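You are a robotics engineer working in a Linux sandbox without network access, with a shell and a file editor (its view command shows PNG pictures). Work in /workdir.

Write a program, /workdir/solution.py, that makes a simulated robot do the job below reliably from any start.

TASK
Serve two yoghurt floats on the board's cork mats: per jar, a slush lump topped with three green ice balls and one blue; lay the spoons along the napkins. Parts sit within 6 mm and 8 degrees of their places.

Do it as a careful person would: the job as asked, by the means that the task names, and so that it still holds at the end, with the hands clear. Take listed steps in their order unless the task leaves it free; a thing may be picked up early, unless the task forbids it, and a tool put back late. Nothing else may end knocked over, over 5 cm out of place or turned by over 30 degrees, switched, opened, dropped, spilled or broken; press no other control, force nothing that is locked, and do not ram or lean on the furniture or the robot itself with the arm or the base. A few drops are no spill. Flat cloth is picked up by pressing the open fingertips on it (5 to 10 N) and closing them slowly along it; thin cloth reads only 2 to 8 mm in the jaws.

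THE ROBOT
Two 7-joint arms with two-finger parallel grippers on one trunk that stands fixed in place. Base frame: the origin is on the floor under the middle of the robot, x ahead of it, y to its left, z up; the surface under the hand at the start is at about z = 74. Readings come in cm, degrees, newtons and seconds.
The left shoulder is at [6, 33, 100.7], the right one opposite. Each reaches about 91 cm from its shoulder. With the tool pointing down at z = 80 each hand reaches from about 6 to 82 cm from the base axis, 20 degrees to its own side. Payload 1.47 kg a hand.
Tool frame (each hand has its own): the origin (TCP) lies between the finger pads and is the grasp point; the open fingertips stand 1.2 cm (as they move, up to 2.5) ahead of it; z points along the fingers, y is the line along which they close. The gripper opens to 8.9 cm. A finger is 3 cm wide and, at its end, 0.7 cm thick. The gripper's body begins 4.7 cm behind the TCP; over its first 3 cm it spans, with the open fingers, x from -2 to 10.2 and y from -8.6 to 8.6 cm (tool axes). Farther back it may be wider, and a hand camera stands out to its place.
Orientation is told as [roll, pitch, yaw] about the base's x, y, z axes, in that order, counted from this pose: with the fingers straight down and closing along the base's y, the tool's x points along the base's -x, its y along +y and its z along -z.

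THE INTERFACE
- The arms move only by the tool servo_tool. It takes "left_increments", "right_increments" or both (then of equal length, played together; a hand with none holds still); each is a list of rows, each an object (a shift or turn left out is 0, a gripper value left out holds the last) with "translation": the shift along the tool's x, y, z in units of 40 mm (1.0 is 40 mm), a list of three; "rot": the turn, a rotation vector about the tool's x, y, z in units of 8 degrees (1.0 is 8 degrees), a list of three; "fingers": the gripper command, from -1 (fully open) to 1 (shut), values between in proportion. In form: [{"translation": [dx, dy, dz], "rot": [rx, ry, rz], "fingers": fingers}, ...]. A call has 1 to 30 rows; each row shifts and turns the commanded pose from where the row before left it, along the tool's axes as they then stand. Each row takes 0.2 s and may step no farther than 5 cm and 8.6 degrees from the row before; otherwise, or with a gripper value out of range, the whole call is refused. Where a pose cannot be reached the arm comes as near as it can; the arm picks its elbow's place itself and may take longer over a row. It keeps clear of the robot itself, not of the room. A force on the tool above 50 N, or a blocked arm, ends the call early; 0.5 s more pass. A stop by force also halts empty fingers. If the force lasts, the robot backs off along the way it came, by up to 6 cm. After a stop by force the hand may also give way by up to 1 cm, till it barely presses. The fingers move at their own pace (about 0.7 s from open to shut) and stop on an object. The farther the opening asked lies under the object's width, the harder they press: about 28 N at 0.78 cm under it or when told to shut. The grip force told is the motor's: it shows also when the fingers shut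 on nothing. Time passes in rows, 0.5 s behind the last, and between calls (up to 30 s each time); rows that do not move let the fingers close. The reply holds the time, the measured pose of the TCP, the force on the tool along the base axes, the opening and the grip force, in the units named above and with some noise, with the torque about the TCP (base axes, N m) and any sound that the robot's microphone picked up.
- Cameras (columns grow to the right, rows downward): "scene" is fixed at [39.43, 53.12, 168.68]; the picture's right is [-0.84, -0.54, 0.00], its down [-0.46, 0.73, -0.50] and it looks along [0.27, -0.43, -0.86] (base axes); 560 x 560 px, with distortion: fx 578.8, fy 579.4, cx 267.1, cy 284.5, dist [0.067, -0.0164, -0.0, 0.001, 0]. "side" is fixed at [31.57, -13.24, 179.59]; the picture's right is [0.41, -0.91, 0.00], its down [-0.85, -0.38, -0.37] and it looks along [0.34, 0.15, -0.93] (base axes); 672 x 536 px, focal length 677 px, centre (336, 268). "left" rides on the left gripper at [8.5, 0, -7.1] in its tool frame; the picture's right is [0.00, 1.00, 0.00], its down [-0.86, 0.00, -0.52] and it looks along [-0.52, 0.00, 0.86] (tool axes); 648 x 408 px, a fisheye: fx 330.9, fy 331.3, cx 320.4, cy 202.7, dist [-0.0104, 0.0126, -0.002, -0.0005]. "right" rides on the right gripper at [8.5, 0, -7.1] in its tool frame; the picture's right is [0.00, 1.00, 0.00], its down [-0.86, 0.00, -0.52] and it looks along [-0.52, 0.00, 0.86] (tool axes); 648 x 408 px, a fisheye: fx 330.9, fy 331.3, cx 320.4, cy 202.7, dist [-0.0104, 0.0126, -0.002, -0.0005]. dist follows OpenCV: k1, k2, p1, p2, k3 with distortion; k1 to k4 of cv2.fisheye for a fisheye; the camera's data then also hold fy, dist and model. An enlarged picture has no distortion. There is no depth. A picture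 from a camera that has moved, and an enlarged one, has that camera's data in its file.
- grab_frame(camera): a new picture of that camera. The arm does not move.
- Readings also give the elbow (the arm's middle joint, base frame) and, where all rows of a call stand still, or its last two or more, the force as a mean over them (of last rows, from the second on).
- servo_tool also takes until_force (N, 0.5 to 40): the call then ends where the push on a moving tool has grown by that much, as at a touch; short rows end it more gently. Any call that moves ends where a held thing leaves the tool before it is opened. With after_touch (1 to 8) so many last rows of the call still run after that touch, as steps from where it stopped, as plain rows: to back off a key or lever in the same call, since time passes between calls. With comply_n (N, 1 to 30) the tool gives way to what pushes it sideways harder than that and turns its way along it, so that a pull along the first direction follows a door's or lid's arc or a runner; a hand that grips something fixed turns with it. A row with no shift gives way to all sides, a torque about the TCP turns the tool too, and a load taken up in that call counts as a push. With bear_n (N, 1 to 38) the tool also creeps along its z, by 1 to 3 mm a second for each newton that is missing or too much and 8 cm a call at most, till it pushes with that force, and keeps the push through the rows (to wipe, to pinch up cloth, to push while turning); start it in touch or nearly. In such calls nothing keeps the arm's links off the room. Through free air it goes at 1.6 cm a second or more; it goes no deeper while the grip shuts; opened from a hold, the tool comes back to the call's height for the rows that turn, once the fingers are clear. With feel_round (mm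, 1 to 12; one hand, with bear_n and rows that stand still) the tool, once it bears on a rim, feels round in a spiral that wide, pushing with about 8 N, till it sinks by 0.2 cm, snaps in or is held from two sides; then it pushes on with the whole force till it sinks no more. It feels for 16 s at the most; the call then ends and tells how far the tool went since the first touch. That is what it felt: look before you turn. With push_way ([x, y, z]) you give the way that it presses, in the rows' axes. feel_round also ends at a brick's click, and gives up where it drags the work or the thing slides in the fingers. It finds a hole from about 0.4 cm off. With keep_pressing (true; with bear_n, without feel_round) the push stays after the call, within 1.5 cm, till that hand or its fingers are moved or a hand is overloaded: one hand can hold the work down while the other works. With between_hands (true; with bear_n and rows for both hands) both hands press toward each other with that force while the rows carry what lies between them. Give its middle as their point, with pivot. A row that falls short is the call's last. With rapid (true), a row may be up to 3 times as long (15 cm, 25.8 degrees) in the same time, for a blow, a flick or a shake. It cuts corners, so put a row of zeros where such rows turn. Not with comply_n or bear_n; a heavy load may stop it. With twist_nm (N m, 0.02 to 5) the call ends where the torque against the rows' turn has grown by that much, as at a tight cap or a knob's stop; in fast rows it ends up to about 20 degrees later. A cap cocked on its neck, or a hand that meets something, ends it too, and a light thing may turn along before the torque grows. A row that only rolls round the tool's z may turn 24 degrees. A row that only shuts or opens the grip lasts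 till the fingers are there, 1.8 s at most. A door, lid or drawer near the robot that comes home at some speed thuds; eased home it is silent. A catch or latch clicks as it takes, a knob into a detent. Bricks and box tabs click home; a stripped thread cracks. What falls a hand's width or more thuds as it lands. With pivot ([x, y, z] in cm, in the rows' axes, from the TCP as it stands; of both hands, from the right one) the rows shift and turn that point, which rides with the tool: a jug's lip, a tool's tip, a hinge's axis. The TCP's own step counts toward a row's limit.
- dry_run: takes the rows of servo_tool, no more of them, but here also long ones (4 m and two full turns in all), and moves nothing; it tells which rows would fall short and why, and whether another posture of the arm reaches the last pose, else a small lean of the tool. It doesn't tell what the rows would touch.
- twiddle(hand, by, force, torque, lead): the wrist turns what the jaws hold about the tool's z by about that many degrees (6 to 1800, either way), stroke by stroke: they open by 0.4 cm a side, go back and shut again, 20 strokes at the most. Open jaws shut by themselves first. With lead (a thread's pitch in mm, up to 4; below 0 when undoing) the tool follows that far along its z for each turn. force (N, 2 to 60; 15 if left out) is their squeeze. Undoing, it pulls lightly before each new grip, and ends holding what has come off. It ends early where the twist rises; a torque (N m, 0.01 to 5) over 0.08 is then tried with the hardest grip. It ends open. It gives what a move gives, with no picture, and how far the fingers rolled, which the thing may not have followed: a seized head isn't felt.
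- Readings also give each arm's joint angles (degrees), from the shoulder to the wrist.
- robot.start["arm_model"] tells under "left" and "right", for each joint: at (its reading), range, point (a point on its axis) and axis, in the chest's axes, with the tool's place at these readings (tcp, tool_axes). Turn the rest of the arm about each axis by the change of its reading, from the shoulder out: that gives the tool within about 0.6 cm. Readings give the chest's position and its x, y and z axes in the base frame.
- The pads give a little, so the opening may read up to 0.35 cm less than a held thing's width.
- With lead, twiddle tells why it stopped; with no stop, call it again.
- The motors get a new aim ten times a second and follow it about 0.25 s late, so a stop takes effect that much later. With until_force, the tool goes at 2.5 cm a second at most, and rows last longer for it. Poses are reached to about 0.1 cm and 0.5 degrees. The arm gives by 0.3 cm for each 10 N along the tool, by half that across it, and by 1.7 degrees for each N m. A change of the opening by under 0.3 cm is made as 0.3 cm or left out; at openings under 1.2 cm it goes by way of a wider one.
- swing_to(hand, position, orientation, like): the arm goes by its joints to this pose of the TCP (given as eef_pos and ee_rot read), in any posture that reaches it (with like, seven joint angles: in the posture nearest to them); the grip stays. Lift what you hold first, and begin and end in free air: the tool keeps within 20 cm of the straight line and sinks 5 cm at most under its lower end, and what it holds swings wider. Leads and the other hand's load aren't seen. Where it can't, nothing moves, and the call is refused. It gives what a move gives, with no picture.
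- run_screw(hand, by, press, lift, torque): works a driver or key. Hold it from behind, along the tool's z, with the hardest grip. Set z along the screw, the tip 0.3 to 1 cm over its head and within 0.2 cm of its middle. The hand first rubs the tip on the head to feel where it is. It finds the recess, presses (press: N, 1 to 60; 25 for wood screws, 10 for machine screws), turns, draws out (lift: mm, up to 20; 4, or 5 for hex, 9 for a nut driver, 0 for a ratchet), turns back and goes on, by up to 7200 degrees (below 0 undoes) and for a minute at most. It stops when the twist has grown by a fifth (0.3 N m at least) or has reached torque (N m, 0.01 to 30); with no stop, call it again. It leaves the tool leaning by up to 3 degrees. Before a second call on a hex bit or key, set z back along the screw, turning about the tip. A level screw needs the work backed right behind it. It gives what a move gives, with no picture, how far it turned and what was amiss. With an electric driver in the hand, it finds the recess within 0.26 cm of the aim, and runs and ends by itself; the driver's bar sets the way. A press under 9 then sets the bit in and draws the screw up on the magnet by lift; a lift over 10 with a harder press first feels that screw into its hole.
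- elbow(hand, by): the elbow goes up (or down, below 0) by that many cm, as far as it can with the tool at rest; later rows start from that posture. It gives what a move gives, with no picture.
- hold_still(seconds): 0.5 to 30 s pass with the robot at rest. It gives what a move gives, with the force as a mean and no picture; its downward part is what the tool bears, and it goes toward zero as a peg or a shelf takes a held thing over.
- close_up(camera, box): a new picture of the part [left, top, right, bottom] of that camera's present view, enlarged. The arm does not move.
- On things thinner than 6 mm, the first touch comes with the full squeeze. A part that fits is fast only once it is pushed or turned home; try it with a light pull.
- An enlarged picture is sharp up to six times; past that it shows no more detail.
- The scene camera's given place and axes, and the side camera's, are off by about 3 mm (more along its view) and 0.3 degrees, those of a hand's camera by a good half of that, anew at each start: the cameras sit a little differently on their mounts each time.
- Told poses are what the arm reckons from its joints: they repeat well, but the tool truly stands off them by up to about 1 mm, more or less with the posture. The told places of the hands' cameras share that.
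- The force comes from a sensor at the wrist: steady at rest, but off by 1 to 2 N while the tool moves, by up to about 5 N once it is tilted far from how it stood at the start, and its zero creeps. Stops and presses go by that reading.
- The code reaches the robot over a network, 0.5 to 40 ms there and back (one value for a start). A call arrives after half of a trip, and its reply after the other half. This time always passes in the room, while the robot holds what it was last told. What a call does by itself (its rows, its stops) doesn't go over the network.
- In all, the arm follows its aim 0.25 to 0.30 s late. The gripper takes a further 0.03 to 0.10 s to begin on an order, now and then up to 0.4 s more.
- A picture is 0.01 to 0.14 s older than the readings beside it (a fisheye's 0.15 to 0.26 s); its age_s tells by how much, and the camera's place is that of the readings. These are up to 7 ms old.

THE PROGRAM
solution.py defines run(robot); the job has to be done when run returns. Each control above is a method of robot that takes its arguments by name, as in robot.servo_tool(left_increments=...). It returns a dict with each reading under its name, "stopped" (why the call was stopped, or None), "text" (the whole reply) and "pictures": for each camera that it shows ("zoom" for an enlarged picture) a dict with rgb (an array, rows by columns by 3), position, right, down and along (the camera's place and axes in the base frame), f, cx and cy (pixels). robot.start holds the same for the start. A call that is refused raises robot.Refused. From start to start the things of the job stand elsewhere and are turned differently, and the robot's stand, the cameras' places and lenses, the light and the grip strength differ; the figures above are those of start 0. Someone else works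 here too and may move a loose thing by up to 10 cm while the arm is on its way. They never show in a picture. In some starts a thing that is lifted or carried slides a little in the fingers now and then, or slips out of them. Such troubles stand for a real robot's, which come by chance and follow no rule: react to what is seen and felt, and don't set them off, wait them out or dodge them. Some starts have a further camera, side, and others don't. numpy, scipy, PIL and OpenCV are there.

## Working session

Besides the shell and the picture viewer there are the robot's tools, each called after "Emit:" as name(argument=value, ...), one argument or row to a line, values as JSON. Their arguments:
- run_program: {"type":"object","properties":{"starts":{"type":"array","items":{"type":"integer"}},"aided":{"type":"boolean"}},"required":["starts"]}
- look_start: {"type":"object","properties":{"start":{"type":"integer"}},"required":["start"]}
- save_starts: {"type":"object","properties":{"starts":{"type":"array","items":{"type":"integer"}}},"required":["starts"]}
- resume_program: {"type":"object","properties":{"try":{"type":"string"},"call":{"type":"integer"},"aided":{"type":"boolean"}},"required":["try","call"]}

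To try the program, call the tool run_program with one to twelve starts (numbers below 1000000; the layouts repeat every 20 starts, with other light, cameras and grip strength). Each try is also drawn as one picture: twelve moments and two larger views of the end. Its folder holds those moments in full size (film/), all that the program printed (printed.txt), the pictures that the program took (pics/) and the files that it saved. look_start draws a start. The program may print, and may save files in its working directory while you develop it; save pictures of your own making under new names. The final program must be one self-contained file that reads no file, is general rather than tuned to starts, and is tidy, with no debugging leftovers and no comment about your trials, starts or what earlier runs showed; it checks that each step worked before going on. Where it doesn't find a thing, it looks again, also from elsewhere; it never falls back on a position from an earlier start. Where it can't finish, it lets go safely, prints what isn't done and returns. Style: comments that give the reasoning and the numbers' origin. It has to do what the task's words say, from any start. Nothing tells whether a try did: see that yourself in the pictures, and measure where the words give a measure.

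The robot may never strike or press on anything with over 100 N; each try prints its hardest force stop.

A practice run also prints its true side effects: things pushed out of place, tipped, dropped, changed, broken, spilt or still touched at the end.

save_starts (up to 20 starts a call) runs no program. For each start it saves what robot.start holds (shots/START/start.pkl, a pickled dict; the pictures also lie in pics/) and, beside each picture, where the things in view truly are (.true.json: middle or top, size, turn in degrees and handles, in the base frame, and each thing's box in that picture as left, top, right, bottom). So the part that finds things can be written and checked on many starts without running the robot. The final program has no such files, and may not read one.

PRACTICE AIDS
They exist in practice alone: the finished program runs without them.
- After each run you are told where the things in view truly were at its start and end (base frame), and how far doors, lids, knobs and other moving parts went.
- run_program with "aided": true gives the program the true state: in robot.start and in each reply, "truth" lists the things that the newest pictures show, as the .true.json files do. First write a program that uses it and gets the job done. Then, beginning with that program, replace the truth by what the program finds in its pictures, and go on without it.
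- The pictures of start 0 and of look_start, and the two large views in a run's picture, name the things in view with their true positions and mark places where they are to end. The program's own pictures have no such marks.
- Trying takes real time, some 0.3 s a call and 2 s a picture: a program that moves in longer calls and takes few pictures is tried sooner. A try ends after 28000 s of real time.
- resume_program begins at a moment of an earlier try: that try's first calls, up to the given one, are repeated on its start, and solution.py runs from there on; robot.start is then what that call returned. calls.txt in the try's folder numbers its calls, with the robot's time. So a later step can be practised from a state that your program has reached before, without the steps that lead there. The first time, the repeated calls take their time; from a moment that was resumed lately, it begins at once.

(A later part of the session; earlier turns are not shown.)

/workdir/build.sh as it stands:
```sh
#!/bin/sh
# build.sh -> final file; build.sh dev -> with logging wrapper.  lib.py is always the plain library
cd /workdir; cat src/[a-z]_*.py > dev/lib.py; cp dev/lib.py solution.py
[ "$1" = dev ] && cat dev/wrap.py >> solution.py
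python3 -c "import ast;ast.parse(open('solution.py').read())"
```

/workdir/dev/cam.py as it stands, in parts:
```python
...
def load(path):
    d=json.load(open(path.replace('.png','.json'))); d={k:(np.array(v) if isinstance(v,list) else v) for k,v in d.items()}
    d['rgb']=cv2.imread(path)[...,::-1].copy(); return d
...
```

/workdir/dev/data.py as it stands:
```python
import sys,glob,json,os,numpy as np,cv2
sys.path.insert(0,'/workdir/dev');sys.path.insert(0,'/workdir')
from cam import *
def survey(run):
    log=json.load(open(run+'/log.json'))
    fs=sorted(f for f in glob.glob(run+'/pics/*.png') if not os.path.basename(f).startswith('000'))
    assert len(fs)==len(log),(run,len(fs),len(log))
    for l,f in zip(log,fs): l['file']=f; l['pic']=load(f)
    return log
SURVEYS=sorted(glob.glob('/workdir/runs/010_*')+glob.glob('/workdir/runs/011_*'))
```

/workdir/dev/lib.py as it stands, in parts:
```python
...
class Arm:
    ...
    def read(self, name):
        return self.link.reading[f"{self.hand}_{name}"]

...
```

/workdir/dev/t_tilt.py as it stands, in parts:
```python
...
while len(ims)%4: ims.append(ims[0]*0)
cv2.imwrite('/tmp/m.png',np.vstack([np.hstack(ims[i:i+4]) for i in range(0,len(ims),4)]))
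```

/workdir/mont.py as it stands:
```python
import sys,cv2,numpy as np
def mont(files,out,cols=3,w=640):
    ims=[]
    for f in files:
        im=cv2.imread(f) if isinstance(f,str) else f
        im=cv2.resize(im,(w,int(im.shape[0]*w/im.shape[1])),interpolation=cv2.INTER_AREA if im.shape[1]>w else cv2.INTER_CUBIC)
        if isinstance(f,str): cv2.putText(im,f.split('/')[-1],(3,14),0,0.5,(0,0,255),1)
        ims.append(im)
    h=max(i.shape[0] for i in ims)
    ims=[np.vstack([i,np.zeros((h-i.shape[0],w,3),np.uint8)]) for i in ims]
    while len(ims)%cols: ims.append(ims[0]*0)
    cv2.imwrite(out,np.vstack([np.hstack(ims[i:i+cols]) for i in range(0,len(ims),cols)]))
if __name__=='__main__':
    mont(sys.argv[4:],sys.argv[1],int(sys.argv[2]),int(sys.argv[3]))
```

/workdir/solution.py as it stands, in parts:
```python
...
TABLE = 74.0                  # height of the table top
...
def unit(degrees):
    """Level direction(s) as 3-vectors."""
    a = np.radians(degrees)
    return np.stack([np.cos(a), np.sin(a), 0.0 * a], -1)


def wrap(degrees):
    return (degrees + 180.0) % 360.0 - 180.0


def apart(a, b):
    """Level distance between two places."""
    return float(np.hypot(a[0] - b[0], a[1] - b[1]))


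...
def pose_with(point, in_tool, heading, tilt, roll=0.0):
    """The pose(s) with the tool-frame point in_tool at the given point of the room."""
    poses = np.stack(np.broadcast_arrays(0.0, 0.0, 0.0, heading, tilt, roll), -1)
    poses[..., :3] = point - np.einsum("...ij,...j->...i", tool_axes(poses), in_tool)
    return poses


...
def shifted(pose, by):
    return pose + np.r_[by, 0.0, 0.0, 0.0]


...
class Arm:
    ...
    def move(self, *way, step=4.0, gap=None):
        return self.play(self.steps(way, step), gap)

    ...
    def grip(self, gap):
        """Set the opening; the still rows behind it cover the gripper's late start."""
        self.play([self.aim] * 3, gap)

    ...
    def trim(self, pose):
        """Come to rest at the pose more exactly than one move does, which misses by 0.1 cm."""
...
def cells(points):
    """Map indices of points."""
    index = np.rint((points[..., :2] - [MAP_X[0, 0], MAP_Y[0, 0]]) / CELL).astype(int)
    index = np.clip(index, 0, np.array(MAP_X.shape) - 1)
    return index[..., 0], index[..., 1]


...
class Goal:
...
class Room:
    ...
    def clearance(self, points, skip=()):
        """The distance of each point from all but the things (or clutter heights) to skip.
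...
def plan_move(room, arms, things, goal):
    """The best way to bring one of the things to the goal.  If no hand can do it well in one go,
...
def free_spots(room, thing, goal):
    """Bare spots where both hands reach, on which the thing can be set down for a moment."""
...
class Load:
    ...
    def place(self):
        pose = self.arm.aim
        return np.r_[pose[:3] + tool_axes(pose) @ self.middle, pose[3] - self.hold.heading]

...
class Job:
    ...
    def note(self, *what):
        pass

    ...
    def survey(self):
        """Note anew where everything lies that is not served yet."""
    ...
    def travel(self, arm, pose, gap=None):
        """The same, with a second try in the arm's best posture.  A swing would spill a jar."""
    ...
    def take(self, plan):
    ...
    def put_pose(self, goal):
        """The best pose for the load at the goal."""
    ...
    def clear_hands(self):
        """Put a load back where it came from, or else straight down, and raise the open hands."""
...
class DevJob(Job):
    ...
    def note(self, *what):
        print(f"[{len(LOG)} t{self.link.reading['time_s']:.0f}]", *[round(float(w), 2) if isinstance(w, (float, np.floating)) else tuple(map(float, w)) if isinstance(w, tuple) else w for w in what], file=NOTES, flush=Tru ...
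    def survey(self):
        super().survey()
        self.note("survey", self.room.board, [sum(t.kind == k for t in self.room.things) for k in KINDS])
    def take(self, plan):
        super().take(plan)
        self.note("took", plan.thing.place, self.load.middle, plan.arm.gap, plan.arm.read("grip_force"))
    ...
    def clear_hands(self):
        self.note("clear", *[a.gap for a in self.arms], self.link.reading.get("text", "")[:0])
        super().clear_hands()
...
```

```bash
cd /workdir && cat > dev/x_drop.py <<'E'

# experiment: drop a lump on the table from the jar's depth, in several ways
def run(robot):
    job=DevJob(robot);job.clear_hands();job.survey();room=job.room
    styles=[('A',5.6,0.0),('B',8.9,0.0),('C',5.1,0.0),('D',5.6,-0.7),('E',5.6,0.45)]
    lump=room.loose('lump')[0]
    spot=next(free_spots(room,lump,None));spot.place[:2]=max((g.place[:2] for g in itertools.islice(free_spots(room,lump,None),80)),key=lambda p:room.clearance(np.r_[p,TABLE][None],(TABLE,lump))[0])
    job.note('spot',spot.place)
    for n in range(25):
        name,loose,up=styles[n%5]
        try:
            plan=plan_move(room,job.arms,[lump],spot);arm=plan.arm
            plan.hold.middle=plan.hold.middle+[0,0,up]
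            job.take(plan)
            pose=job.put_pose(spot);pose[2]+=4.8-up
            job.travel(arm,shifted(pose,[0,0,1.]));arm.move(pose);arm.trim(pose)
            def truth():
                d=robot.grab_frame(camera=arm.hand);T=[t for t in d['truth'] if t['name']=='slush lump']
                return min(T,key=lambda t:apart(t['centre'],spot.place))
            a=truth();g=arm.gap
            job.load=None;arm.grip(loose);arm.move(shifted(arm.aim,[0,0,3.]))
            b=truth();e=np.subtract(b['centre'],a['centre'])
            job.note('DROP',name,'gap',g,'tilt0',a['tilt'],'fwd',e@unit(pose[3]),'side',e@unit(pose[3]+90),'dz',e[2],'tilt',b['tilt'],'dyaw',wrap(b['yaw']-a['yaw']))
            lump.place=np.r_[b['centre'],0.]
            if 20<b['tilt']<160:
                rest=[t for t in room.loose('lump') if t is not lump]
                break
        except Trouble as t:
            job.clear_hands();job.survey();lump=min(room.loose('lump'),key=lambda t:apart(t.place,spot.place))
E
./build.sh dev && cat dev/x_drop.py >> solution.py
```

```text
(no output)
```

Emit:
run_program(
  starts=[169,106,127],
  aided=true,
)

```text
start 169: the program ran to its end; ended at 407 s after 297 calls; force stops 0; side effects: none; picture: runs/023_start169/film.png
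truly, at the start (base frame, cm): serving board middle [61.5, -1.6, 74.9], turned -97.0 degrees; glass jar middle [82.7, 17.2, 78.6], turned 86.0 degrees; slush lump middle [56.2, 30.4, 75.7], turned -125.0 degrees; float spoon middle [71.4, -26.4, 76.1], turned -87.0 degrees; green ice ball middle [39.4, -9.7, 75.2], turned -155.0 degrees; green ice ball middle [50.0, -44.8, 75.2], turned -50.0 degrees; green ice ball middle [31.0, -21.4, 75.2], turned 159.0 degrees; blue ice ball middle [49.7, 7.0, 75.2], turned -97.0 degrees; glass jar middle [84.1, 31.7, 78.6], turned 138.0 degrees; slush lump middle [51.7, 23.9, 75.7], turned -125.0 degrees; float spoon middle [71.6, -31.6, 76.1], turned -87.0 degrees; green ice ball middle [44.7, -18.5, 75.2], turned -91.0 degrees; green ice ball middle [76.0, -19.0, 75.2], turned 168.0 degrees; green ice ball middle [59.7, -43.2, 75.2], turned -35.0 degrees; blue ice ball middle [45.7, -34.8, 75.2], turned -89.0 degrees; ice ball mould middle [55.5, -29.0, 74.4], turned -90.0 degrees
truly, at the end (base frame, cm): serving board middle [61.5, -1.6, 74.9], turned -97.0 degrees; glass jar middle [82.7, 17.2, 78.6], turned 86.0 degrees; slush lump middle [56.2, 30.4, 75.7], turned -125.0 degrees; float spoon middle [71.4, -26.4, 76.1], turned -87.0 degrees; green ice ball middle [39.4, -9.7, 75.2], turned -155.0 degrees; green ice ball middle [50.0, -44.8, 75.2], turned -50.0 degrees; green ice ball middle [31.0, -21.4, 75.2], turned 159.0 degrees; blue ice ball middle [49.7, 7.0, 75.2], turned -97.0 degrees; glass jar middle [84.1, 31.7, 78.6], turned 138.0 degrees; slush lump middle [33.3, 0.7, 76.4], turned -24.0 degrees; float spoon middle [71.6, -31.6, 76.1], turned -87.0 degrees; green ice ball middle [44.7, -18.5, 75.2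], turned -91.0 degrees; green ice ball middle [76.0, -19.0, 75.2], turned 168.0 degrees; green ice ball middle [59.7, -43.2, 75.2], turned -35.0 degrees; blue ice ball middle [45.7, -34.8, 75.2], turned -89.0 degrees; slush dish middle [53.9, 27.1, 74.4], turned -125.0 degrees

start 106: the program ran to its end; ended at 805 s after 645 calls; force stops 0; side effects: none; picture: runs/023_start106/film.png
truly, at the start (base frame, cm): serving board middle [43.5, 2.9, 74.9], turned 10.0 degrees; glass jar middle [57.3, 42.0, 78.6], turned -148.0 degrees; slush lump middle [58.8, 28.7, 75.7], turned -54.0 degrees; float spoon middle [70.8, -23.1, 76.1], turned -81.0 degrees; green ice ball middle [66.9, -8.2, 75.2], turned -153.0 degrees; green ice ball middle [51.1, -11.8, 75.2], turned 31.0 degrees; green ice ball middle [33.7, -27.9, 75.2], turned -101.0 degrees; blue ice ball middle [48.9, -42.2, 75.2], turned 130.0 degrees; glass jar middle [75.9, 15.7, 78.6], turned 85.0 degrees; slush lump middle [63.5, 22.2, 75.7], turned -54.0 degrees; float spoon middle [71.7, -28.2, 76.1], turned -81.0 degrees; green ice ball middle [44.5, -21.5, 75.2], turned -67.0 degrees; green ice ball middle [51.4, -31.1, 75.7], turned -2.0 degrees; green ice ball middle [73.7, -14.5, 75.2], turned -89.0 degrees; blue ice ball middle [61.1, -46.7, 75.2], turned -144.0 degrees; ice ball mould middle [53.7, -28.8, 74.4], turned -86.0 degrees
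truly, at the end (base frame, cm): serving board middle [43.5, 2.9, 74.9], turned 10.0 degrees; glass jar middle [57.3, 42.0, 78.6], turned -148.0 degrees; slush lump middle [58.8, 28.7, 75.7], turned -54.0 degrees; float spoon middle [70.8, -23.1, 76.1], turned -81.0 degrees; green ice ball middle [66.9, -8.2, 75.2], turned -153.0 degrees; green ice ball middle [51.1, -11.8, 75.2], turned 31.0 degrees; green ice ball middle [33.7, -27.9, 75.2], turned -101.0 degrees; blue ice ball middle [48.9, -42.2, 75.2], turned 130.0 degrees; glass jar middle [75.9, 15.7, 78.6], turned 85.0 degrees; slush lump middle [33.8, 28.2, 75.3], turned 112.0 degrees; float spoon middle [71.7, -28.2, 76.1], turned -81.0 degrees; green ice ball middle [44.5, -21.5, 75.2], turned -67.0 degrees; green ice ball middle [51.4, -31.1, 75.7], turned -2.0 degrees; green ice ball middle [73.7, -14.5, 75.2], turned -89.0 degrees; blue ice ball middle [61.1, -46.7, 75.2], turned -144.0 degrees; slush dish middle [61.1, 25.5, 74.4], turned -54.0 degrees

start 127: the program ran to its end; ended at 573 s after 438 calls; force stops 0; side effects: none; picture: runs/023_start127/film.png
truly, at the start (base frame, cm): serving board middle [58.0, 10.0, 74.9], turned -90.0 degrees; glass jar middle [75.1, 45.6, 78.6], turned 17.0 degrees; slush lump middle [52.0, 44.0, 75.7], turned -80.0 degrees; float spoon middle [73.7, -20.1, 76.1], turned -98.0 degrees; green ice ball middle [47.2, -3.9, 75.2], turned -84.0 degrees; green ice ball middle [47.2, 19.7, 75.2], turned 46.0 degrees; green ice ball middle [42.7, -33.6, 75.2], turned -124.0 degrees; blue ice ball middle [44.6, -11.0, 75.2], turned -85.0 degrees; glass jar middle [72.2, 11.3, 78.6], turned -56.0 degrees; slush lump middle [53.4,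 36.1, 75.7], turned -80.0 degrees; float spoon middle [73.0, -25.2, 76.1], turned -98.0 degrees; green ice ball middle [76.0, 2.3, 75.2], turned -157.0 degrees; green ice ball middle [44.6, -28.4, 75.2], turned 172.0 degrees; green ice ball middle [63.9, -34.3, 75.2], turned -8.0 degrees; blue ice ball middle [70.5, -1.0, 75.2], turned 173.0 degrees; slush dish middle [52.7, 40.0, 74.4], turned -80.0 degrees
truly, at the end (base frame, cm): serving board middle [58.0, 10.0, 74.9], turned -90.0 degrees; glass jar middle [75.1, 45.6, 78.6], turned 17.0 degrees; slush lump middle [29.3, 0.9, 76.4], turned -127.0 degrees; float spoon middle [73.7, -20.1, 76.1], turned -98.0 degrees; green ice ball middle [47.2, -3.9, 75.2], turned -84.0 degrees; green ice ball middle [47.2, 19.7, 75.2], turned 46.0 degrees; green ice ball middle [42.7, -33.6, 75.2], turned -124.0 degrees; blue ice ball middle [44.6, -11.0, 75.2], turned -85.0 degrees; glass jar middle [72.2, 11.3, 78.6], turned -56.0 degrees; slush lump middle [53.4, 36.1, 75.7], turned -80.0 degrees; float spoon middle [73.0, -25.2, 76.1], turned -98.0 degrees; green ice ball middle [76.0, 2.3, 75.2], turned -157.0 degrees; green ice ball middle [44.6, -28.4, 75.2], turned 172.0 degrees; green ice ball middle [63.9, -34.3, 75.2], turned -8.0 degrees; blue ice ball middle [70.5, -1.0, 75.2], turned 173.0 degrees; ice ball mould middle [55.5, -19.0, 74.4], turned -90.0 degrees
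```

```bash
cd /workdir; grep -hE "DROP" runs/023_start*/notes.txt | cut -d']' -f2 | sort -s -k2,2; grep -c TROUBLE runs/023_start*/notes.txt
```

```text
 DROP A gap 4.84 tilt0 1 fwd -0.53 side -0.08 dz -4.8 tilt 0 dyaw 1.0
 DROP A gap 4.88 tilt0 0 fwd 0.15 side 0.55 dz -4.8 tilt 0 dyaw 1.0
 DROP A gap 4.8 tilt0 0 fwd -4.67 side 0.88 dz -4.8 tilt 0 dyaw 4.0
 DROP A gap 4.84 tilt0 1 fwd -0.05 side -0.72 dz -4.8 tilt 0 dyaw 0.0
 DROP A gap 4.83 tilt0 1 fwd -0.45 side -0.78 dz -4.8 tilt 0 dyaw 2.0
 DROP A gap 4.81 tilt0 0 fwd 4.88 side -0.21 dz -4.8 tilt 0 dyaw -5.0
 DROP A gap 4.83 tilt0 0 fwd 0.99 side -0.28 dz -4.8 tilt 0 dyaw 0.0
 DROP A gap 4.88 tilt0 0 fwd 0.78 side 0.64 dz -4.8 tilt 0 dyaw 14.0
 DROP B gap 4.84 tilt0 0 fwd -0.62 side -0.13 dz -4.7 tilt 0 dyaw 4.0
 DROP B gap 4.84 tilt0 0 fwd 0.25 side 0.37 dz -4.8 tilt 0 dyaw 1.0
 DROP B gap 4.84 tilt0 0 fwd 1.43 side 0.13 dz -4.8 tilt 0 dyaw 10.0
 DROP B gap 4.84 tilt0 1 fwd -0.93 side 2.01 dz -4.8 tilt 0 dyaw -2.0
 DROP B gap 4.81 tilt0 1 fwd -2.33 side 5.16 dz -4.8 tilt 0 dyaw -3.0
 DROP B gap 4.81 tilt0 0 fwd 0.64 side 0.07 dz -4.8 tilt 0 dyaw -3.0
 DROP B gap 4.81 tilt0 2 fwd 0.26 side 5.05 dz -4.7 tilt 0 dyaw -12.0
 DROP B gap 4.83 tilt0 1 fwd 1.13 side 0.99 dz -4.9 tilt 0 dyaw 1.0
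 DROP B gap 4.76 tilt0 5 fwd 1.63 side -2.05 dz -4.4 tilt 0 dyaw -16.0
 DROP B gap 4.84 tilt0 1 fwd -1.34 side -2.62 dz -4.8 tilt 0 dyaw -1.0
 DROP C gap 4.84 tilt0 0 fwd 0.0 side 0.0 dz -4.8 tilt 0 dyaw 0.0
 DROP C gap 4.84 tilt0 0 fwd 4.63 side -0.22 dz -4.8 tilt 0 dyaw -5.0
 DROP C gap 4.84 tilt0 0 fwd -0.11 side 0.4 dz -4.8 tilt 0 dyaw -9.0
 DROP C gap 4.84 tilt0 0 fwd 0.0 side 0.0 dz -4.8 tilt 0 dyaw 1.0
 DROP C gap 4.84 tilt0 0 fwd 0.22 side 1.63 dz -4.8 tilt 0 dyaw -3.0
 DROP C gap 4.83 tilt0 0 fwd 0.71 side -4.1 dz -4.8 tilt 0 dyaw -3.0
 DROP C gap 4.81 tilt0 0 fwd 0.78 side -1.2 dz -4.8 tilt 0 dyaw 0.0
 DROP C gap 4.83 tilt0 0 fwd -0.0 side -1.13 dz -4.8 tilt 0 dyaw 7.0
 DROP C gap 4.87 tilt0 0 fwd 0.92 side 4.6 dz -3.7 tilt 96 dyaw 93.0
 DROP C gap 4.88 tilt0 0 fwd -0.28 side -0.71 dz -4.8 tilt 0 dyaw 4.0
 DROP C gap 4.88 tilt0 0 fwd -0.36 side 6.03 dz -4.7 tilt 180 dyaw 61.0
 DROP D gap 4.88 tilt0 1 fwd 1.37 side -0.37 dz -5.5 tilt 0 dyaw -6.0
 DROP D gap 4.84 tilt0 0 fwd 0.05 side -6.09 dz -5.5 tilt 0 dyaw 14.0
 DROP D gap 4.84 tilt0 1 fwd 0.65 side -1.13 dz -5.5 tilt 0 dyaw -6.0
 DROP D gap 4.88 tilt0 0 fwd 0.48 side 0.16 dz -5.5 tilt 0 dyaw 2.0
 DROP D gap 4.84 tilt0 0 fwd 0.56 side -1.18 dz -5.5 tilt 0 dyaw -22.0
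 DROP D gap 4.83 tilt0 1 fwd -0.14 side -1.41 dz -5.5 tilt 0 dyaw 2.0
 DROP D gap 4.83 tilt0 0 fwd -0.07 side -1.34 dz -5.6 tilt 0 dyaw -2.0
 DROP D gap 4.83 tilt0 0 fwd -3.68 side 3.54 dz -5.5 tilt 0 dyaw -14.0
 DROP D gap 4.88 tilt0 179 fwd -1.75 side 6.84 dz -5.5 tilt 180 dyaw 15.0
 DROP E gap 4.84 tilt0 1 fwd 2.37 side -0.71 dz -4.3 tilt 0 dyaw -8.0
 DROP E gap 4.88 tilt0 0 fwd 0.0 side 0.0 dz -4.4 tilt 0 dyaw 0.0
 DROP E gap 4.8 tilt0 0 fwd -5.25 side 0.09 dz -4.3 tilt 0 dyaw 2.0
 DROP E gap 4.8 tilt0 0 fwd 4.54 side 0.54 dz -4.3 tilt 0 dyaw 72.0
 DROP E gap 4.81 tilt0 0 fwd 0.64 side -0.35 dz -4.3 tilt 0 dyaw 6.0
 DROP E gap 4.81 tilt0 1 fwd -1.91 side -4.03 dz -4.4 tilt 0 dyaw 0.0
 DROP E gap 4.83 tilt0 1 fwd -0.26 side 0.15 dz -4.3 tilt 0 dyaw 4.0
 DROP E gap 4.84 tilt0 0 fwd -2.83 side 0.1 dz -4.3 tilt 0 dyaw 2.0
 DROP E gap 4.88 tilt0 180 fwd 2.55 side -0.71 dz -3.2 tilt 84 dyaw 33.0
runs/023_start106/notes.txt:3
runs/023_start127/notes.txt:1
runs/023_start169/notes.txt:2
```

```bash
cd /workdir/dev && cat > t_flip.py <<'E'
from d2 import *
ims=[]
for run in sorted(glob.glob('/workdir/runs/023_*')):
    fs=sorted(f for f in glob.glob(run+'/pics/*.png') if not os.path.basename(f).startswith('000'))
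    print(run,len(fs),open(run+'/notes.txt').read().count('DROP'),[l[:60] for l in open(run+'/notes.txt') if 'TROUBLE' in l or 'tilt 180' in l])
run='/workdir/runs/023_start169'
fs=sorted(glob.glob(run+'/pics/*.png'));print(fs[-12:])
print(open(run+'/notes.txt').read()[-900:])
E
python3 t_flip.py; ls ../runs/023_start169/pics | tail -8
```

```text
/workdir/runs/023_start106 130 22 ['TROUBLE the lump slipped out of the fingers\n', 'TROUBLE the lump is not where it was\n', 'TROUBLE the lump slipped out of the fingers\n']
/workdir/runs/023_start127 86 17 ['TROUBLE the lump is not where it was\n']
/workdir/runs/023_start169 62 8 ['TROUBLE the lump slipped out of the fingers\n', 'TROUBLE the lump is not where it was\n', '[42 t344] DROP C gap 4.88 tilt0 0 fwd -0.36 side 6.03 dz -4.', '[44 t373] DROP D gap 4.88 tilt0 179 fwd -1.75 side 6.84 dz -']
['/workdir/runs/023_start169/pics/265_right.png', '/workdir/runs/023_start169/pics/268_right.png', '/workdir/runs/023_start169/pics/284_right.png', '/workdir/runs/023_start169/pics/287_right.png', '/workdir/runs/023_start169/pics/293_right.png', '/workdir/runs/023_start169/pics/296_right.png', '/workdir/runs/023_start169/pics/305_right.png', '/workdir/runs/023_start169/pics/309_right.png', '/workdir/runs/023_start169/pics/314_left.png', '/workdir/runs/023_start169/pics/317_left.png', '/workdir/runs/023_start169/pics/333_left.png', '/workdir/runs/023_start169/pics/336_left.png']
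 t234] DROP E gap 4.84 tilt0 0 fwd -2.83 side 0.1 dz -4.3 tilt 0 dyaw 2.0
TROUBLE the lump is not where it was
[30 t248] clear 6.6 8.88 
[38 t278] survey [ 61.72  -1.62  75.69 263.42] [2, 2, 6, 2, 2]
   swing right [ 32. -48. 100.   0.   0.   0.] [0.6, -38.6, -24.4, 141.8, -15.3, 75.0, -14.7]
[40 t301] took [23.14  0.48 75.3  -0.01] [ 0.03 -0.    2.18] 4.84 2.5
[40 t310] DROP B gap 4.84 tilt0 1 fwd -1.34 side -2.62 dz -4.8 tilt 0 dyaw -1.0
[42 t330] took [29.3   1.93 75.3   0.  ] [-0.05  0.    2.24] 4.88 3.9
[42 t344] DROP C gap 4.88 tilt0 0 fwd -0.36 side 6.03 dz -4.7 tilt 180 dyaw 61.0
[44 t364] took [26.72  5.76 75.3  -0.01] [-0.08  0.    1.53] 4.88 3.1
[44 t373] DROP D gap 4.88 tilt0 179 fwd -1.75 side 6.84 dz -5.5 tilt 180 dyaw 15.0
[46 t393] took [25.06  5.16 75.3   0.  ] [ 0.05 -0.    2.71] 4.88 2.3
[46 t407] DROP E gap 4.88 tilt0 180 fwd 2.55 side -0.71 dz -3.2 tilt 84 dyaw 33.0

314_left.json
314_left.png
317_left.json
317_left.png
333_left.json
333_left.png
336_left.json
336_left.png
```

```bash
cd /workdir && grep -B3 -A4 "slipped" runs/023_start106/notes.txt runs/023_start169/notes.txt | cut -d/ -f2- | cut -c14-220; grep -n -i "left the tool\|leaves\|slip" runs/023_start106/calls.txt | head; cd dev; python3 - <<'E'
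from d2 import *
import cv2
ims=[]
for f in ['265_right','268_right','284_right','287_right','305_right','309_right','314_left','333_left']:
    im=cv2.imread(f'/workdir/runs/023_start169/pics/{f}.png')[90:400,170:470];cv2.putText(im,f,(5,20),0,.6,(0,0,255),2);ims.append(im)
cv2.imwrite('/tmp/m.png',np.vstack([np.hstack(ims[:4]),np.hstack(ims[4:])]))
E
```

```text
notes.txt-[8 t38] spot [32.  24.  75.3  0. ]
notes.txt-[10 t60] took [63.37 22.31 75.75  0.02] [ 0.05 -0.    2.29] 4.8 3.3
notes.txt-   servo: stopped in row 19 (left hand): the held thing left the tool; the commanded pose is now the measured one ['heard: thud'] 65.8
notes.txt:TROUBLE the lump slipped out of the fingers
notes.txt-[11 t67] clear 4.67 8.88 
notes.txt-[20 t98] survey [43.42  2.85 75.67 10.32] [2, 2, 6, 2, 2]
notes.txt-   swing left [ 32.  48. 100.   0.   0.   0.] [6.7, -40.7, -28.6, 141.7, -19.0, 76.1, -11.3]
notes.txt-TROUBLE the lump is not where it was

notes.txt-[64 t584] DROP D gap 4.88 tilt0 0 fwd 0.48 side 0.16 dz -5.5 tilt 0 dyaw 2.0
notes.txt-[66 t597] took [32.12 24.57 75.3  -0.01] [0.  0.  2.7] 4.84 3.1
notes.txt-   servo: stopped in row 8 (right hand): the held thing left the tool; the commanded pose is now the measured one [] 598.9
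notes.txt:TROUBLE the lump slipped out of the fingers
notes.txt-[67 t600] clear 8.88 4.67 
notes.txt-[76 t631] survey [43.34  3.29 75.66 10.19] [2, 2, 6, 2, 2]
notes.txt-   swing right [ 32. -48. 100.   0.   0.   0.] [16.4, -44.8, -35.6, 141.2, -24.3, 79.0, -5.6]
notes.txt-[78 t658] took [33.17 23.66 75.3  -0.01] [0.   0.   2.16] 4.88 3.5

notes.txt-   swing left [ 32.  48. 100.   0.   0.   0.] [-130.3, 70.0, 130.8, 137.6, -45.9, 99.1, 18.6]
notes.txt-[16 t161] took [31.31  2.82 75.3   0.  ] [-0.01 -0.    1.55] 4.84 2.8
notes.txt-   servo: stopped in row 7 (left hand): the held thing left the tool; the commanded pose is now the measured one ['heard: thud'] 165.0
notes.txt:TROUBLE the lump slipped out of the fingers
notes.txt-[17 t166] clear 4.68 8.88 
notes.txt-[26 t198] survey [ 61.74  -1.64  75.68 263.46] [2, 2, 6, 2, 2]
notes.txt-[28 t220] took [29.17  1.95 75.3   0.01] [-0.06 -0.    2.67] 4.84 2.7
notes.txt-[28 t234] DROP E gap 4.84 tilt0 0 fwd -2.83 side 0.1 dz -4.3 tilt 0 dyaw 2.0
```

View /tmp/m.png

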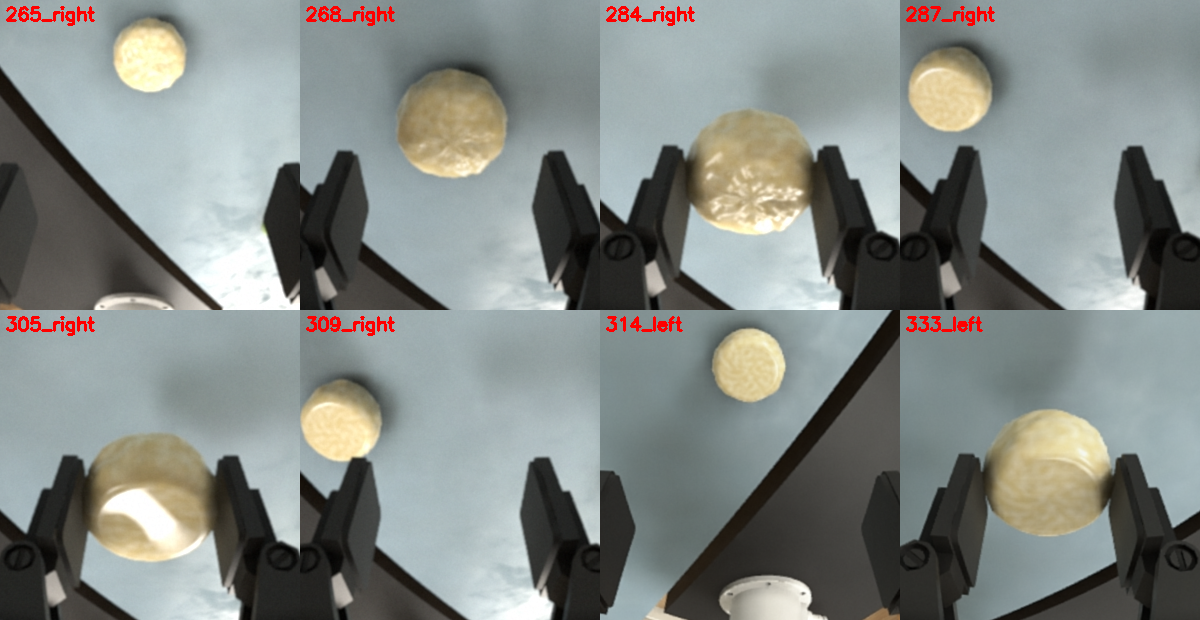

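```bash
cd /workdir && cat > dev/x_drop.py <<'E'

# experiment: drop a lump on the table from the jar's depth, in several ways
def run(robot):
    job=DevJob(robot);job.clear_hands();job.survey();room=job.room
    styles=[16.,24.,32.,40.,48.]
    lump=room.loose('lump')[0]
    P=np.array(list(itertools.product(np.arange(36.,70.,2),np.arange(-40.,41.,2),[TABLE])))
    c=room.clearance(P,(TABLE,lump))*room.area[cells(P)]-0.1*np.abs(P[:,1])
    spot=Goal(np.r_[P[c.argmax()][:2],TABLE+1.3,0.])
    job.note('spot',spot.place,c.max())
    for n in range(30):
        lean=styles[n%5]
        try:
            plan=plan_move(room,job.arms,[lump],spot);arm=plan.arm
            job.take(plan)
            p=job.put_pose(spot)
            pose=pose_with(spot.place[:3]+[0,0,4.8],job.load.middle,p[3],p[4]+(lean if p[4]+lean<50 else -lean))
            job.travel(arm,shifted(pose,[0,0,1.]));arm.move(pose);arm.trim(pose)
            def truth():
                d=robot.grab_frame(camera=arm.hand);T=[t for t in d['truth'] if t['name']=='slush lump']
                return min(T,key=lambda t:apart(t['centre'],spot.place))
            a=truth();g=arm.gap
            job.load=None;arm.grip(5.6);arm.move(shifted(arm.aim,[0,0,3.]));arm.move(arm.aim*[1,1,1,1,0,1]+[0,0,3,0,10,0])
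            b=truth();e=np.subtract(b['centre'],a['centre'])
            job.note('DROP',lean,'gap',g,'tilt0',a['tilt'],'fwd',e@unit(pose[3]),'side',e@unit(pose[3]+90),'dz',e[2],'tilt',b['tilt'],'dyaw',wrap(b['yaw']-a['yaw']))
            lump.place=np.r_[b['centre'],0.]
            if 20<b['tilt']<160:
                rest=[t for t in room.loose('lump') if t is not lump]
                if not rest: break
                lump.served=True;lump=rest[0];spot.place[1]+=8
        except (Trouble,robot.Refused) as t:
            job.clear_hands();job.survey()
            if not room.loose('lump'): break
            lump=min(room.loose('lump'),key=lambda t:apart(t.place,spot.place))
E
./build.sh dev && cat dev/x_drop.py >> solution.py
```

```text
(no output)
```

Emit:
run_program(
  starts=[169,106,127,211],
  aided=true,
)

```text
start 169: the program ran to its end; ended at 1669 s after 1141 calls; force stops 0; side effects: none; picture: runs/024_start169/film.png
truly, at the start (base frame, cm): serving board middle [61.5, -1.6, 74.9], turned -97.0 degrees; glass jar middle [82.7, 17.2, 78.6], turned 86.0 degrees; slush lump middle [56.2, 30.4, 75.7], turned -125.0 degrees; float spoon middle [71.4, -26.4, 76.1], turned -87.0 degrees; green ice ball middle [39.4, -9.7, 75.2], turned -155.0 degrees; green ice ball middle [50.0, -44.8, 75.2], turned -50.0 degrees; green ice ball middle [31.0, -21.4, 75.2], turned 159.0 degrees; blue ice ball middle [49.7, 7.0, 75.2], turned -97.0 degrees; glass jar middle [84.1, 31.7, 78.6], turned 138.0 degrees; slush lump middle [51.7, 23.9, 75.7], turned -125.0 degrees; float spoon middle [71.6, -31.6, 76.1], turned -87.0 degrees; green ice ball middle [44.7, -18.5, 75.2], turned -91.0 degrees; green ice ball middle [76.0, -19.0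, 75.2], turned 168.0 degrees; green ice ball middle [59.7, -43.2, 75.2], turned -35.0 degrees; blue ice ball middle [45.7, -34.8, 75.2], turned -89.0 degrees; ice ball mould middle [55.5, -29.0, 74.4], turned -90.0 degrees
truly, at the end (base frame, cm): serving board middle [61.5, -1.6, 74.9], turned -97.0 degrees; glass jar middle [82.7, 17.2, 78.6], turned 86.0 degrees; slush lump middle [45.7, 43.5, 75.3], turned -67.0 degrees; float spoon middle [71.4, -26.4, 76.1], turned -87.0 degrees; green ice ball middle [39.4, -9.7, 75.2], turned -155.0 degrees; green ice ball middle [50.0, -44.8, 75.2], turned -50.0 degrees; green ice ball middle [31.0, -21.4, 75.2], turned 159.0 degrees; blue ice ball middle [49.7, 7.0, 75.2], turned -97.0 degrees; glass jar middle [84.1, 31.7, 78.6], turned 138.0 degrees; slush lump middle [60.3, 49.4, 75.3], turned 70.0 degrees; float spoon middle [71.6, -31.6, 76.1], turned -87.0 degrees; green ice ball middle [44.7, -18.5, 75.2], turned -91.0 degrees; green ice ball middle [76.0, -19.0, 75.2], turned 168.0 degrees; green ice ball middle [59.7, -43.2, 75.2], turned -35.0 degrees; blue ice ball middle [45.7, -34.8, 75.2], turned -89.0 degrees; ice ball mould middle [55.5, -29.0, 74.4], turned -90.0 degrees

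start 106: the program crashed; ended at 1368 s after 952 calls; force stops 0; side effects: none; picture: runs/024_start106/film.png
truly, at the start (base frame, cm): serving board middle [43.5, 2.9, 74.9], turned 10.0 degrees; glass jar middle [57.3, 42.0, 78.6], turned -148.0 degrees; slush lump middle [58.8, 28.7, 75.7], turned -54.0 degrees; float spoon middle [70.8, -23.1, 76.1], turned -81.0 degrees; green ice ball middle [66.9, -8.2, 75.2], turned -153.0 degrees; green ice ball middle [51.1, -11.8, 75.2], turned 31.0 degrees; green ice ball middle [33.7, -27.9, 75.2], turned -101.0 degrees; blue ice ball middle [48.9, -42.2, 75.2], turned 130.0 degrees; glass jar middle [75.9, 15.7, 78.6], turned 85.0 degrees; slush lump middle [63.5, 22.2, 75.7], turned -54.0 degrees; float spoon middle [71.7, -28.2, 76.1], turned -81.0 degrees; green ice ball middle [44.5, -21.5, 75.2], turned -67.0 degrees; green ice ball middle [51.4, -31.1, 75.7], turned -2.0 degrees; green ice ball middle [73.7, -14.5, 75.2], turned -89.0 degrees; blue ice ball middle [61.1, -46.7, 75.2], turned -144.0 degrees; ice ball mould middle [53.7, -28.8, 74.4], turned -86.0 degrees
truly, at the end (base frame, cm): 
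Traceback (most recent call last):
  File "solution.py", line 1838, in run
    b=truth();e=np.subtract(b['centre'],a['centre'])
  File "solution.py", line 1835, in truth
    return min(T,key=lambda t:apart(t['centre'],spot.place))
ValueError: min() iterable argument is empty

start 127: the program ran to its end; ended at 1134 s after 831 calls; force stops 0; side effects: none; picture: runs/024_start127/film.png
truly, at the start (base frame, cm): serving board middle [58.0, 10.0, 74.9], turned -90.0 degrees; glass jar middle [75.1, 45.6, 78.6], turned 17.0 degrees; slush lump middle [52.0, 44.0, 75.7], turned -80.0 degrees; float spoon middle [73.7, -20.1, 76.1], turned -98.0 degrees; green ice ball middle [47.2, -3.9, 75.2], turned -84.0 degrees; green ice ball middle [47.2, 19.7, 75.2], turned 46.0 degrees; green ice ball middle [42.7, -33.6, 75.2], turned -124.0 degrees; blue ice ball middle [44.6, -11.0, 75.2], turned -85.0 degrees; glass jar middle [72.2, 11.3, 78.6], turned -56.0 degrees; slush lump middle [53.4, 36.1, 75.7], turned -80.0 degrees; float spoon middle [73.0, -25.2, 76.1], turned -98.0 degrees; green ice ball middle [76.0, 2.3, 75.2], turned -157.0 degrees; green ice ball middle [44.6, -28.4, 75.2], turned 172.0 degrees; green ice ball middle [63.9, -34.3, 75.2], turned -8.0 degrees; blue ice ball middle [70.5, -1.0, 75.2], turned 173.0 degrees; slush dish middle [52.7, 40.0, 74.4], turned -80.0 degrees
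truly, at the end (base frame, cm): serving board middle [58.0, 10.0, 74.9], turned -90.0 degrees; glass jar middle [75.1, 45.6, 78.6], turned 17.0 degrees; slush lump middle [38.9, 4.8, 76.4], turned 152.0 degrees; float spoon middle [73.7, -20.1, 76.1], turned -98.0 degrees; green ice ball middle [47.2, -3.9, 75.2], turned -84.0 degrees; green ice ball middle [47.8, 30.0, 75.2], turned 102.0 degrees; green ice ball middle [42.7, -33.6, 75.2], turned -124.0 degrees; blue ice ball middle [44.6, -11.0, 75.2], turned -85.0 degrees; glass jar middle [72.2, 11.3, 78.6], turned -56.0 degrees; slush lump middle [41.8, 13.4, 75.3], turned -131.0 degrees; float spoon middle [73.0, -25.2, 76.1], turned -98.0 degrees; green ice ball middle [76.0, 2.3, 75.2], turned -157.0 degrees; green ice ball middle [44.6, -28.4, 75.2], turned 172.0 degrees; green ice ball middle [63.9, -34.3, 75.2], turned -8.0 degrees; blue ice ball middle [70.5, -1.0, 75.2], turned 173.0 degrees; slush dish middle [52.7, 40.0, 74.4], turned -80.0 degrees

start 211: the program ran to its end; ended at 645 s after 457 calls; force stops 0; side effects: none; picture: runs/024_start211/film.png
truly, at the start (base frame, cm): serving board middle [69.4, 17.4, 74.9], turned -84.0 degrees; glass jar middle [52.7, 23.5, 78.6], turned -166.0 degrees; slush lump middle [53.4, 51.0, 75.7], turned -59.0 degrees; float spoon middle [80.8, -5.4, 76.1], turned -75.0 degrees; green ice ball middle [69.1, -3.5, 75.2], turned 161.0 degrees; green ice ball middle [47.1, -22.6, 75.2], turned 86.0 degrees; green ice ball middle [41.4, -27.9, 75.2], turned -56.0 degrees; blue ice ball middle [36.3, -7.7, 75.2], turned 85.0 degrees; glass jar middle [78.3, 53.1, 78.6], turned 116.0 degrees; slush lump middle [57.5, 44.1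, 75.7], turned -59.0 degrees; float spoon middle [82.1, -10.4, 76.1], turned -75.0 degrees; green ice ball middle [73.1, -25.4, 75.2], turned 169.0 degrees; green ice ball middle [47.8, 14.2, 75.2], turned 138.0 degrees; green ice ball middle [41.2, 7.5, 75.2], turned 51.0 degrees; blue ice ball middle [49.0, 8.7, 75.2], turned -100.0 degrees; slush dish middle [55.4, 47.6, 74.4], turned -59.0 degrees
truly, at the end (base frame, cm): serving board middle [69.4, 17.4, 74.9], turned -84.0 degrees; glass jar middle [52.7, 23.5, 78.6], turned -166.0 degrees; slush lump middle [36.7, 39.1, 76.4], turned 127.0 degrees; float spoon middle [80.8, -5.4, 76.1], turned -75.0 degrees; green ice ball middle [69.1, -3.5, 75.2], turned 161.0 degrees; green ice ball middle [47.1, -22.6, 75.2], turned 86.0 degrees; green ice ball middle [41.4, -27.9, 75.2], turned -56.0 degrees; blue ice ball middle [36.3, -7.7, 75.2], turned 85.0 degrees; glass jar middle [78.3, 53.1, 78.6], turned 116.0 degrees; slush lump middle [40.2, 54.6, 75.3], turned -51.0 degrees; float spoon middle [82.1, -10.4, 76.1], turned -75.0 degrees; green ice ball middle [73.1, -25.4, 75.2], turned 169.0 degrees; green ice ball middle [47.8, 14.2, 75.2], turned 138.0 degrees; green ice ball middle [41.2, 7.5, 75.2], turned 51.0 degrees; blue ice ball middle [49.0, 8.7, 75.2], turned -100.0 degrees; slush dish middle [55.4, 47.6, 74.4], turned -59.0 degrees
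```

```bash
cd /workdir; python3 - <<'E'
import glob,re,collections
D=collections.defaultdict(list)
for f in sorted(glob.glob('runs/024_*/notes.txt')):
    for l in open(f):
        if 'DROP' in l:
            w=l.split(']')[1].split();D[w[1]].append(f"{float(w[7]):.1f},{float(w[9]):.1f}"+(f"!T{w[13]}" if w[13]!='0' else '')+(f"(t0 {w[5]})" if abs(float(w[5])-float(w[1]))>5 else ''))
        elif 'TROUBLE' in l or 'servo' in l: print(f[5:17],l[:130].strip())
for k,v in sorted(D.items()): print(k,len(v),*v)
E
```

```text
024_start106 servo: stopped in row 3 (left hand): the held thing left the tool; the commanded pose is now the measured one [] 417.3
024_start106 servo: stopped in row 9 (right hand): the held thing left the tool; the commanded pose is now the measured one [] 762.1
024_start106 TROUBLE the lump slipped out of the fingers
024_start106 servo: stopped in row 7 (right hand): the held thing left the tool; the commanded pose is now the measured one ['heard: thud']
024_start106 TROUBLE the lump slipped out of the fingers
024_start106 TROUBLE the lump is not where it was
024_start106 TROUBLE the lump is not where it was
024_start127 servo: stopped in row 3 (left hand): the held thing left the tool; the commanded pose is now the measured one [] 101.3
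024_start127 TROUBLE the left arm did not arrive: stopped in row 3 (left hand): the held thing left the tool; the commanded pose is now the mea
024_start127 servo: stopped in row 3 (left hand): the held thing left the tool; the commanded pose is now the measured one [] 168.7
024_start127 TROUBLE the left arm did not arrive: stopped in row 3 (left hand): the held thing left the tool; the commanded pose is now the mea
024_start127 servo: stopped in row 3 (left hand): the held thing left the tool; the commanded pose is now the measured one [] 243.3
024_start127 TROUBLE the left arm did not arrive: stopped in row 3 (left hand): the held thing left the tool; the commanded pose is now the mea
024_start127 TROUBLE the lump is not where it was
024_start169 servo: stopped in row 8 (left hand): the held thing left the tool; the commanded pose is now the measured one ['heard: thud'] 4
024_start169 TROUBLE the lump slipped out of the fingers
024_start211 TROUBLE the lump is not where it was
16.0 20 2.2,0.6 8.5,-1.6(t0 151) 3.2,-0.1 9.1,-3.2!T180 1.5,0.2 1.3,-0.2 2.1,-1.4 4.3,-0.2!T96(t0 168) 5.7,6.3!T180 8.1,-0.2!T180 3.9,2.4 1.1,0.4 5.2,2.3 1.7,0.1 6.5,0.1 8.7,7.3!T180 0.3,-0.2 9.3,0.1!T180 6.8,1.0 1.0,0.9!T96(t0 164)
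24.0 17 8.0,-4.6!T180 9.2,3.1!T180 10.3,3.2!T180 4.7,1.5!T180(t0 156) 7.6,-1.3!T180 8.3,1.2!T180 8.7,7.3(t0 156) 9.3,0.1!T180 9.8,-0.1!T180 7.9,0.1!T180 7.2,-2.4!T180 10.3,-1.3!T180 5.5,-0.1!T180(t0 156) 7.7,-0.9!T180 6.5,-2.4!T180(t0 156) 11.6,-1.1!T180 -5.7,-4.1!T96
32.0 16 14.2,4.8!T166(t0 148) 8.9,4.9(t0 149) 9.5,-5.6(t0 148) 9.5,1.6(t0 148) 7.8,-5.7(t0 148) 9.1,0.3(t0 148) 9.8,4.5(t0 148) 8.1,-2.6!T180 7.7,4.6(t0 148) 4.2,7.8(t0 148) 8.3,4.8(t0 148) 6.0,4.8(t0 148) 8.7,1.5(t0 148) 11.3,9.0(t0 149) 10.3,1.0(t0 148) 8.5,3.2(t0 148)
40.0 6 0.7,-0.3 10.1,-1.9!T180 0.6,-0.0 1.0,0.8 9.4,0.7(t0 140) 10.2,-0.7!T180
48.0 6 3.9,-2.5 3.0,0.6!T180(t0 132) 5.2,0.1 2.0,-0.2 4.7,-0.1 6.2,0.6!T180(t0 132)
```

```bash
cd /workdir && head -32 runs/024_start127/notes.txt | cut -c1-170; echo; grep -B2 "held thing left" runs/024_start106/notes.txt runs/024_start169/notes.txt -h | cut -c1-150; grep -h took runs/02[34]_*/notes.txt | awk '{print $(NF-1)}' | sort | uniq -c
```

```text
[0 t0] clear 8.88 8.88 
   swing left [ 32.  48. 100.   0.  -0.   0.] [18.8, -46.2, -37.0, 141.4, -26.1, 79.7, -3.5]
   swing right [ 32. -48. 100.  -0.   0.   0.] [9.6, -41.9, -30.9, 141.8, -20.5, 76.8, -9.5]
[8 t42] survey [ 57.99   9.97  75.72 270.05] [2, 2, 6, 2, 2]
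[8 t42] spot [36.   8.  75.3  0. ] 14.09
[10 t64] took [51.89 43.95 75.75  0.03] [-0.03  0.    2.24] 4.83 3.4
[10 t77] DROP 16.0 gap 4.83 tilt0 16 fwd 1.34 side -0.21 dz -4.7 tilt 0 dyaw 11.0
   swing left [ 32.  48. 100.   0.   0.   0.] [-138.9, 62.0, 132.5, 139.1, -40.6, 92.1, 12.0]
[12 t100] took [36.83  6.83 75.3  -0.  ] [ 0.04 -0.    2.23] 4.81 2.2
   servo: stopped in row 3 (left hand): the held thing left the tool; the commanded pose is now the measured one [] 101.3
TROUBLE the left arm did not arrive: stopped in row 3 (left hand): the held thing left the tool; the commanded pose is now the measured one
[13 t102] clear 4.77 8.88 
[14 t113] down True [ 0.04 -0.05  0.12  0.   -0.1  -0.1 ]
[14 t113] release [ 36.84   6.81  77.65 -45.    -0.1   -0.1 ] 4.77 1.7 [-0.2  0.6 -0.1]
[22 t148] survey [ 58.     9.98  75.72 270.1 ] [2, 2, 6, 2, 2]
[24 t168] took [36.84  6.78 75.3  -0.01] [0.06 0.   2.22] 4.81 2.5
   servo: stopped in row 3 (left hand): the held thing left the tool; the commanded pose is now the measured one [] 168.7
TROUBLE the left arm did not arrive: stopped in row 3 (left hand): the held thing left the tool; the commanded pose is now the measured one
[25 t170] clear 4.77 8.88 
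[26 t185] down True [ 0.07 -0.07  0.1   0.    0.1   0.1 ]
[26 t185] release [ 36.87   6.76  77.62 -45.     0.1    0.1 ] 4.77 1.5 [0.4 0.1 0.5]
[34 t220] survey [ 57.99   9.96  75.72 270.07] [2, 2, 6, 2, 2]
   swing right [ 32. -48. 100.   0.   0.   0.] [2.5, -39.5, -25.9, 142.1, -16.4, 74.8, -13.9]
[36 t242] took [36.86  6.71 75.3   0.  ] [0.07 0.   2.15] 4.81 1.7
   servo: stopped in row 3 (left hand): the held thing left the tool; the commanded pose is now the measured one [] 243.3
TROUBLE the left arm did not arrive: stopped in row 3 (left hand): the held thing left the tool; the commanded pose is now the measured one
[37 t244] clear 4.77 8.88 
[38 t254] down True [-0.01 -0.06  0.1   0.    0.1   0.1 ]
[38 t254] release [ 36.8    6.7   77.55 -45.     0.1    0.1 ] 4.81 1.9 [0.2 0.5 0.5]
[46 t290] survey [ 57.99   9.97  75.72 270.09] [2, 2, 6, 2, 2]
[48 t310] took [36.84  6.63 75.3   0.  ] [-0.04  0.    2.28] 4.81 2.3
[48 t323] DROP 48.0 gap 4.77 tilt0 44 fwd 3.89 side -2.47 dz -4.7 tilt 0 dyaw -15.0

[40 t396] DROP 24.0 gap 4.8 tilt0 24 fwd 9.18 side 3.1 dz -4.8 tilt 180 dyaw 66.0
   swing right [ 32. -48. 100.   0.   0.   0.] [-126.5, 75.0, 130.9, 137.4, -48.7, 103.5, 21.6]
   servo: stopped in row 3 (left hand): the held thing left the tool; the commanded pose is now the measured one [] 417.3
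--
[72 t746] DROP 40.0 gap 4.84 tilt0 40 fwd 0.73 side -0.27 dz -4.8 tilt 0 dyaw 16.0
[74 t760] took [36.6  28.48 75.3   0.  ] [-0.03 -0.    2.14] 4.84 3.1
   servo: stopped in row 9 (right hand): the held thing left the tool; the commanded pose is now the measured one [] 762.1
--
[114 t1104] DROP 16.0 gap 4.8 tilt0 16 fwd 1.5 side 0.2 dz -4.8 tilt 0 dyaw -6.0
[116 t1122] took [37.62 27.73 75.3  -0.01] [-0.02  0.    2.13] 4.84 2.5
   servo: stopped in row 7 (right hand): the held thing left the tool; the commanded pose is now the measured one ['heard: thud'] 1126.7
--
   short: left [35. 40. 83. 15. 40.  0.] [35. 40. 93. 15. 40.  0.] [  36. -111.  -60.  181.  -90.   84.   48.] -13.3 [' 4 at its end (1 is at the shou
   swing left [ 34.87  39.64 100.    14.7   40.1    0.2 ] [44.7, -98.0, -37.0, 170.0, -69.6, 81.2, 51.7]
   servo: stopped in row 8 (left hand): the held thing left the tool; the commanded pose is now the measured one ['heard: thud'] 452.8
     15 4.8
     24 4.81
     21 4.83
     55 4.84
      1 4.87
     26 4.88
      2 4.92
```

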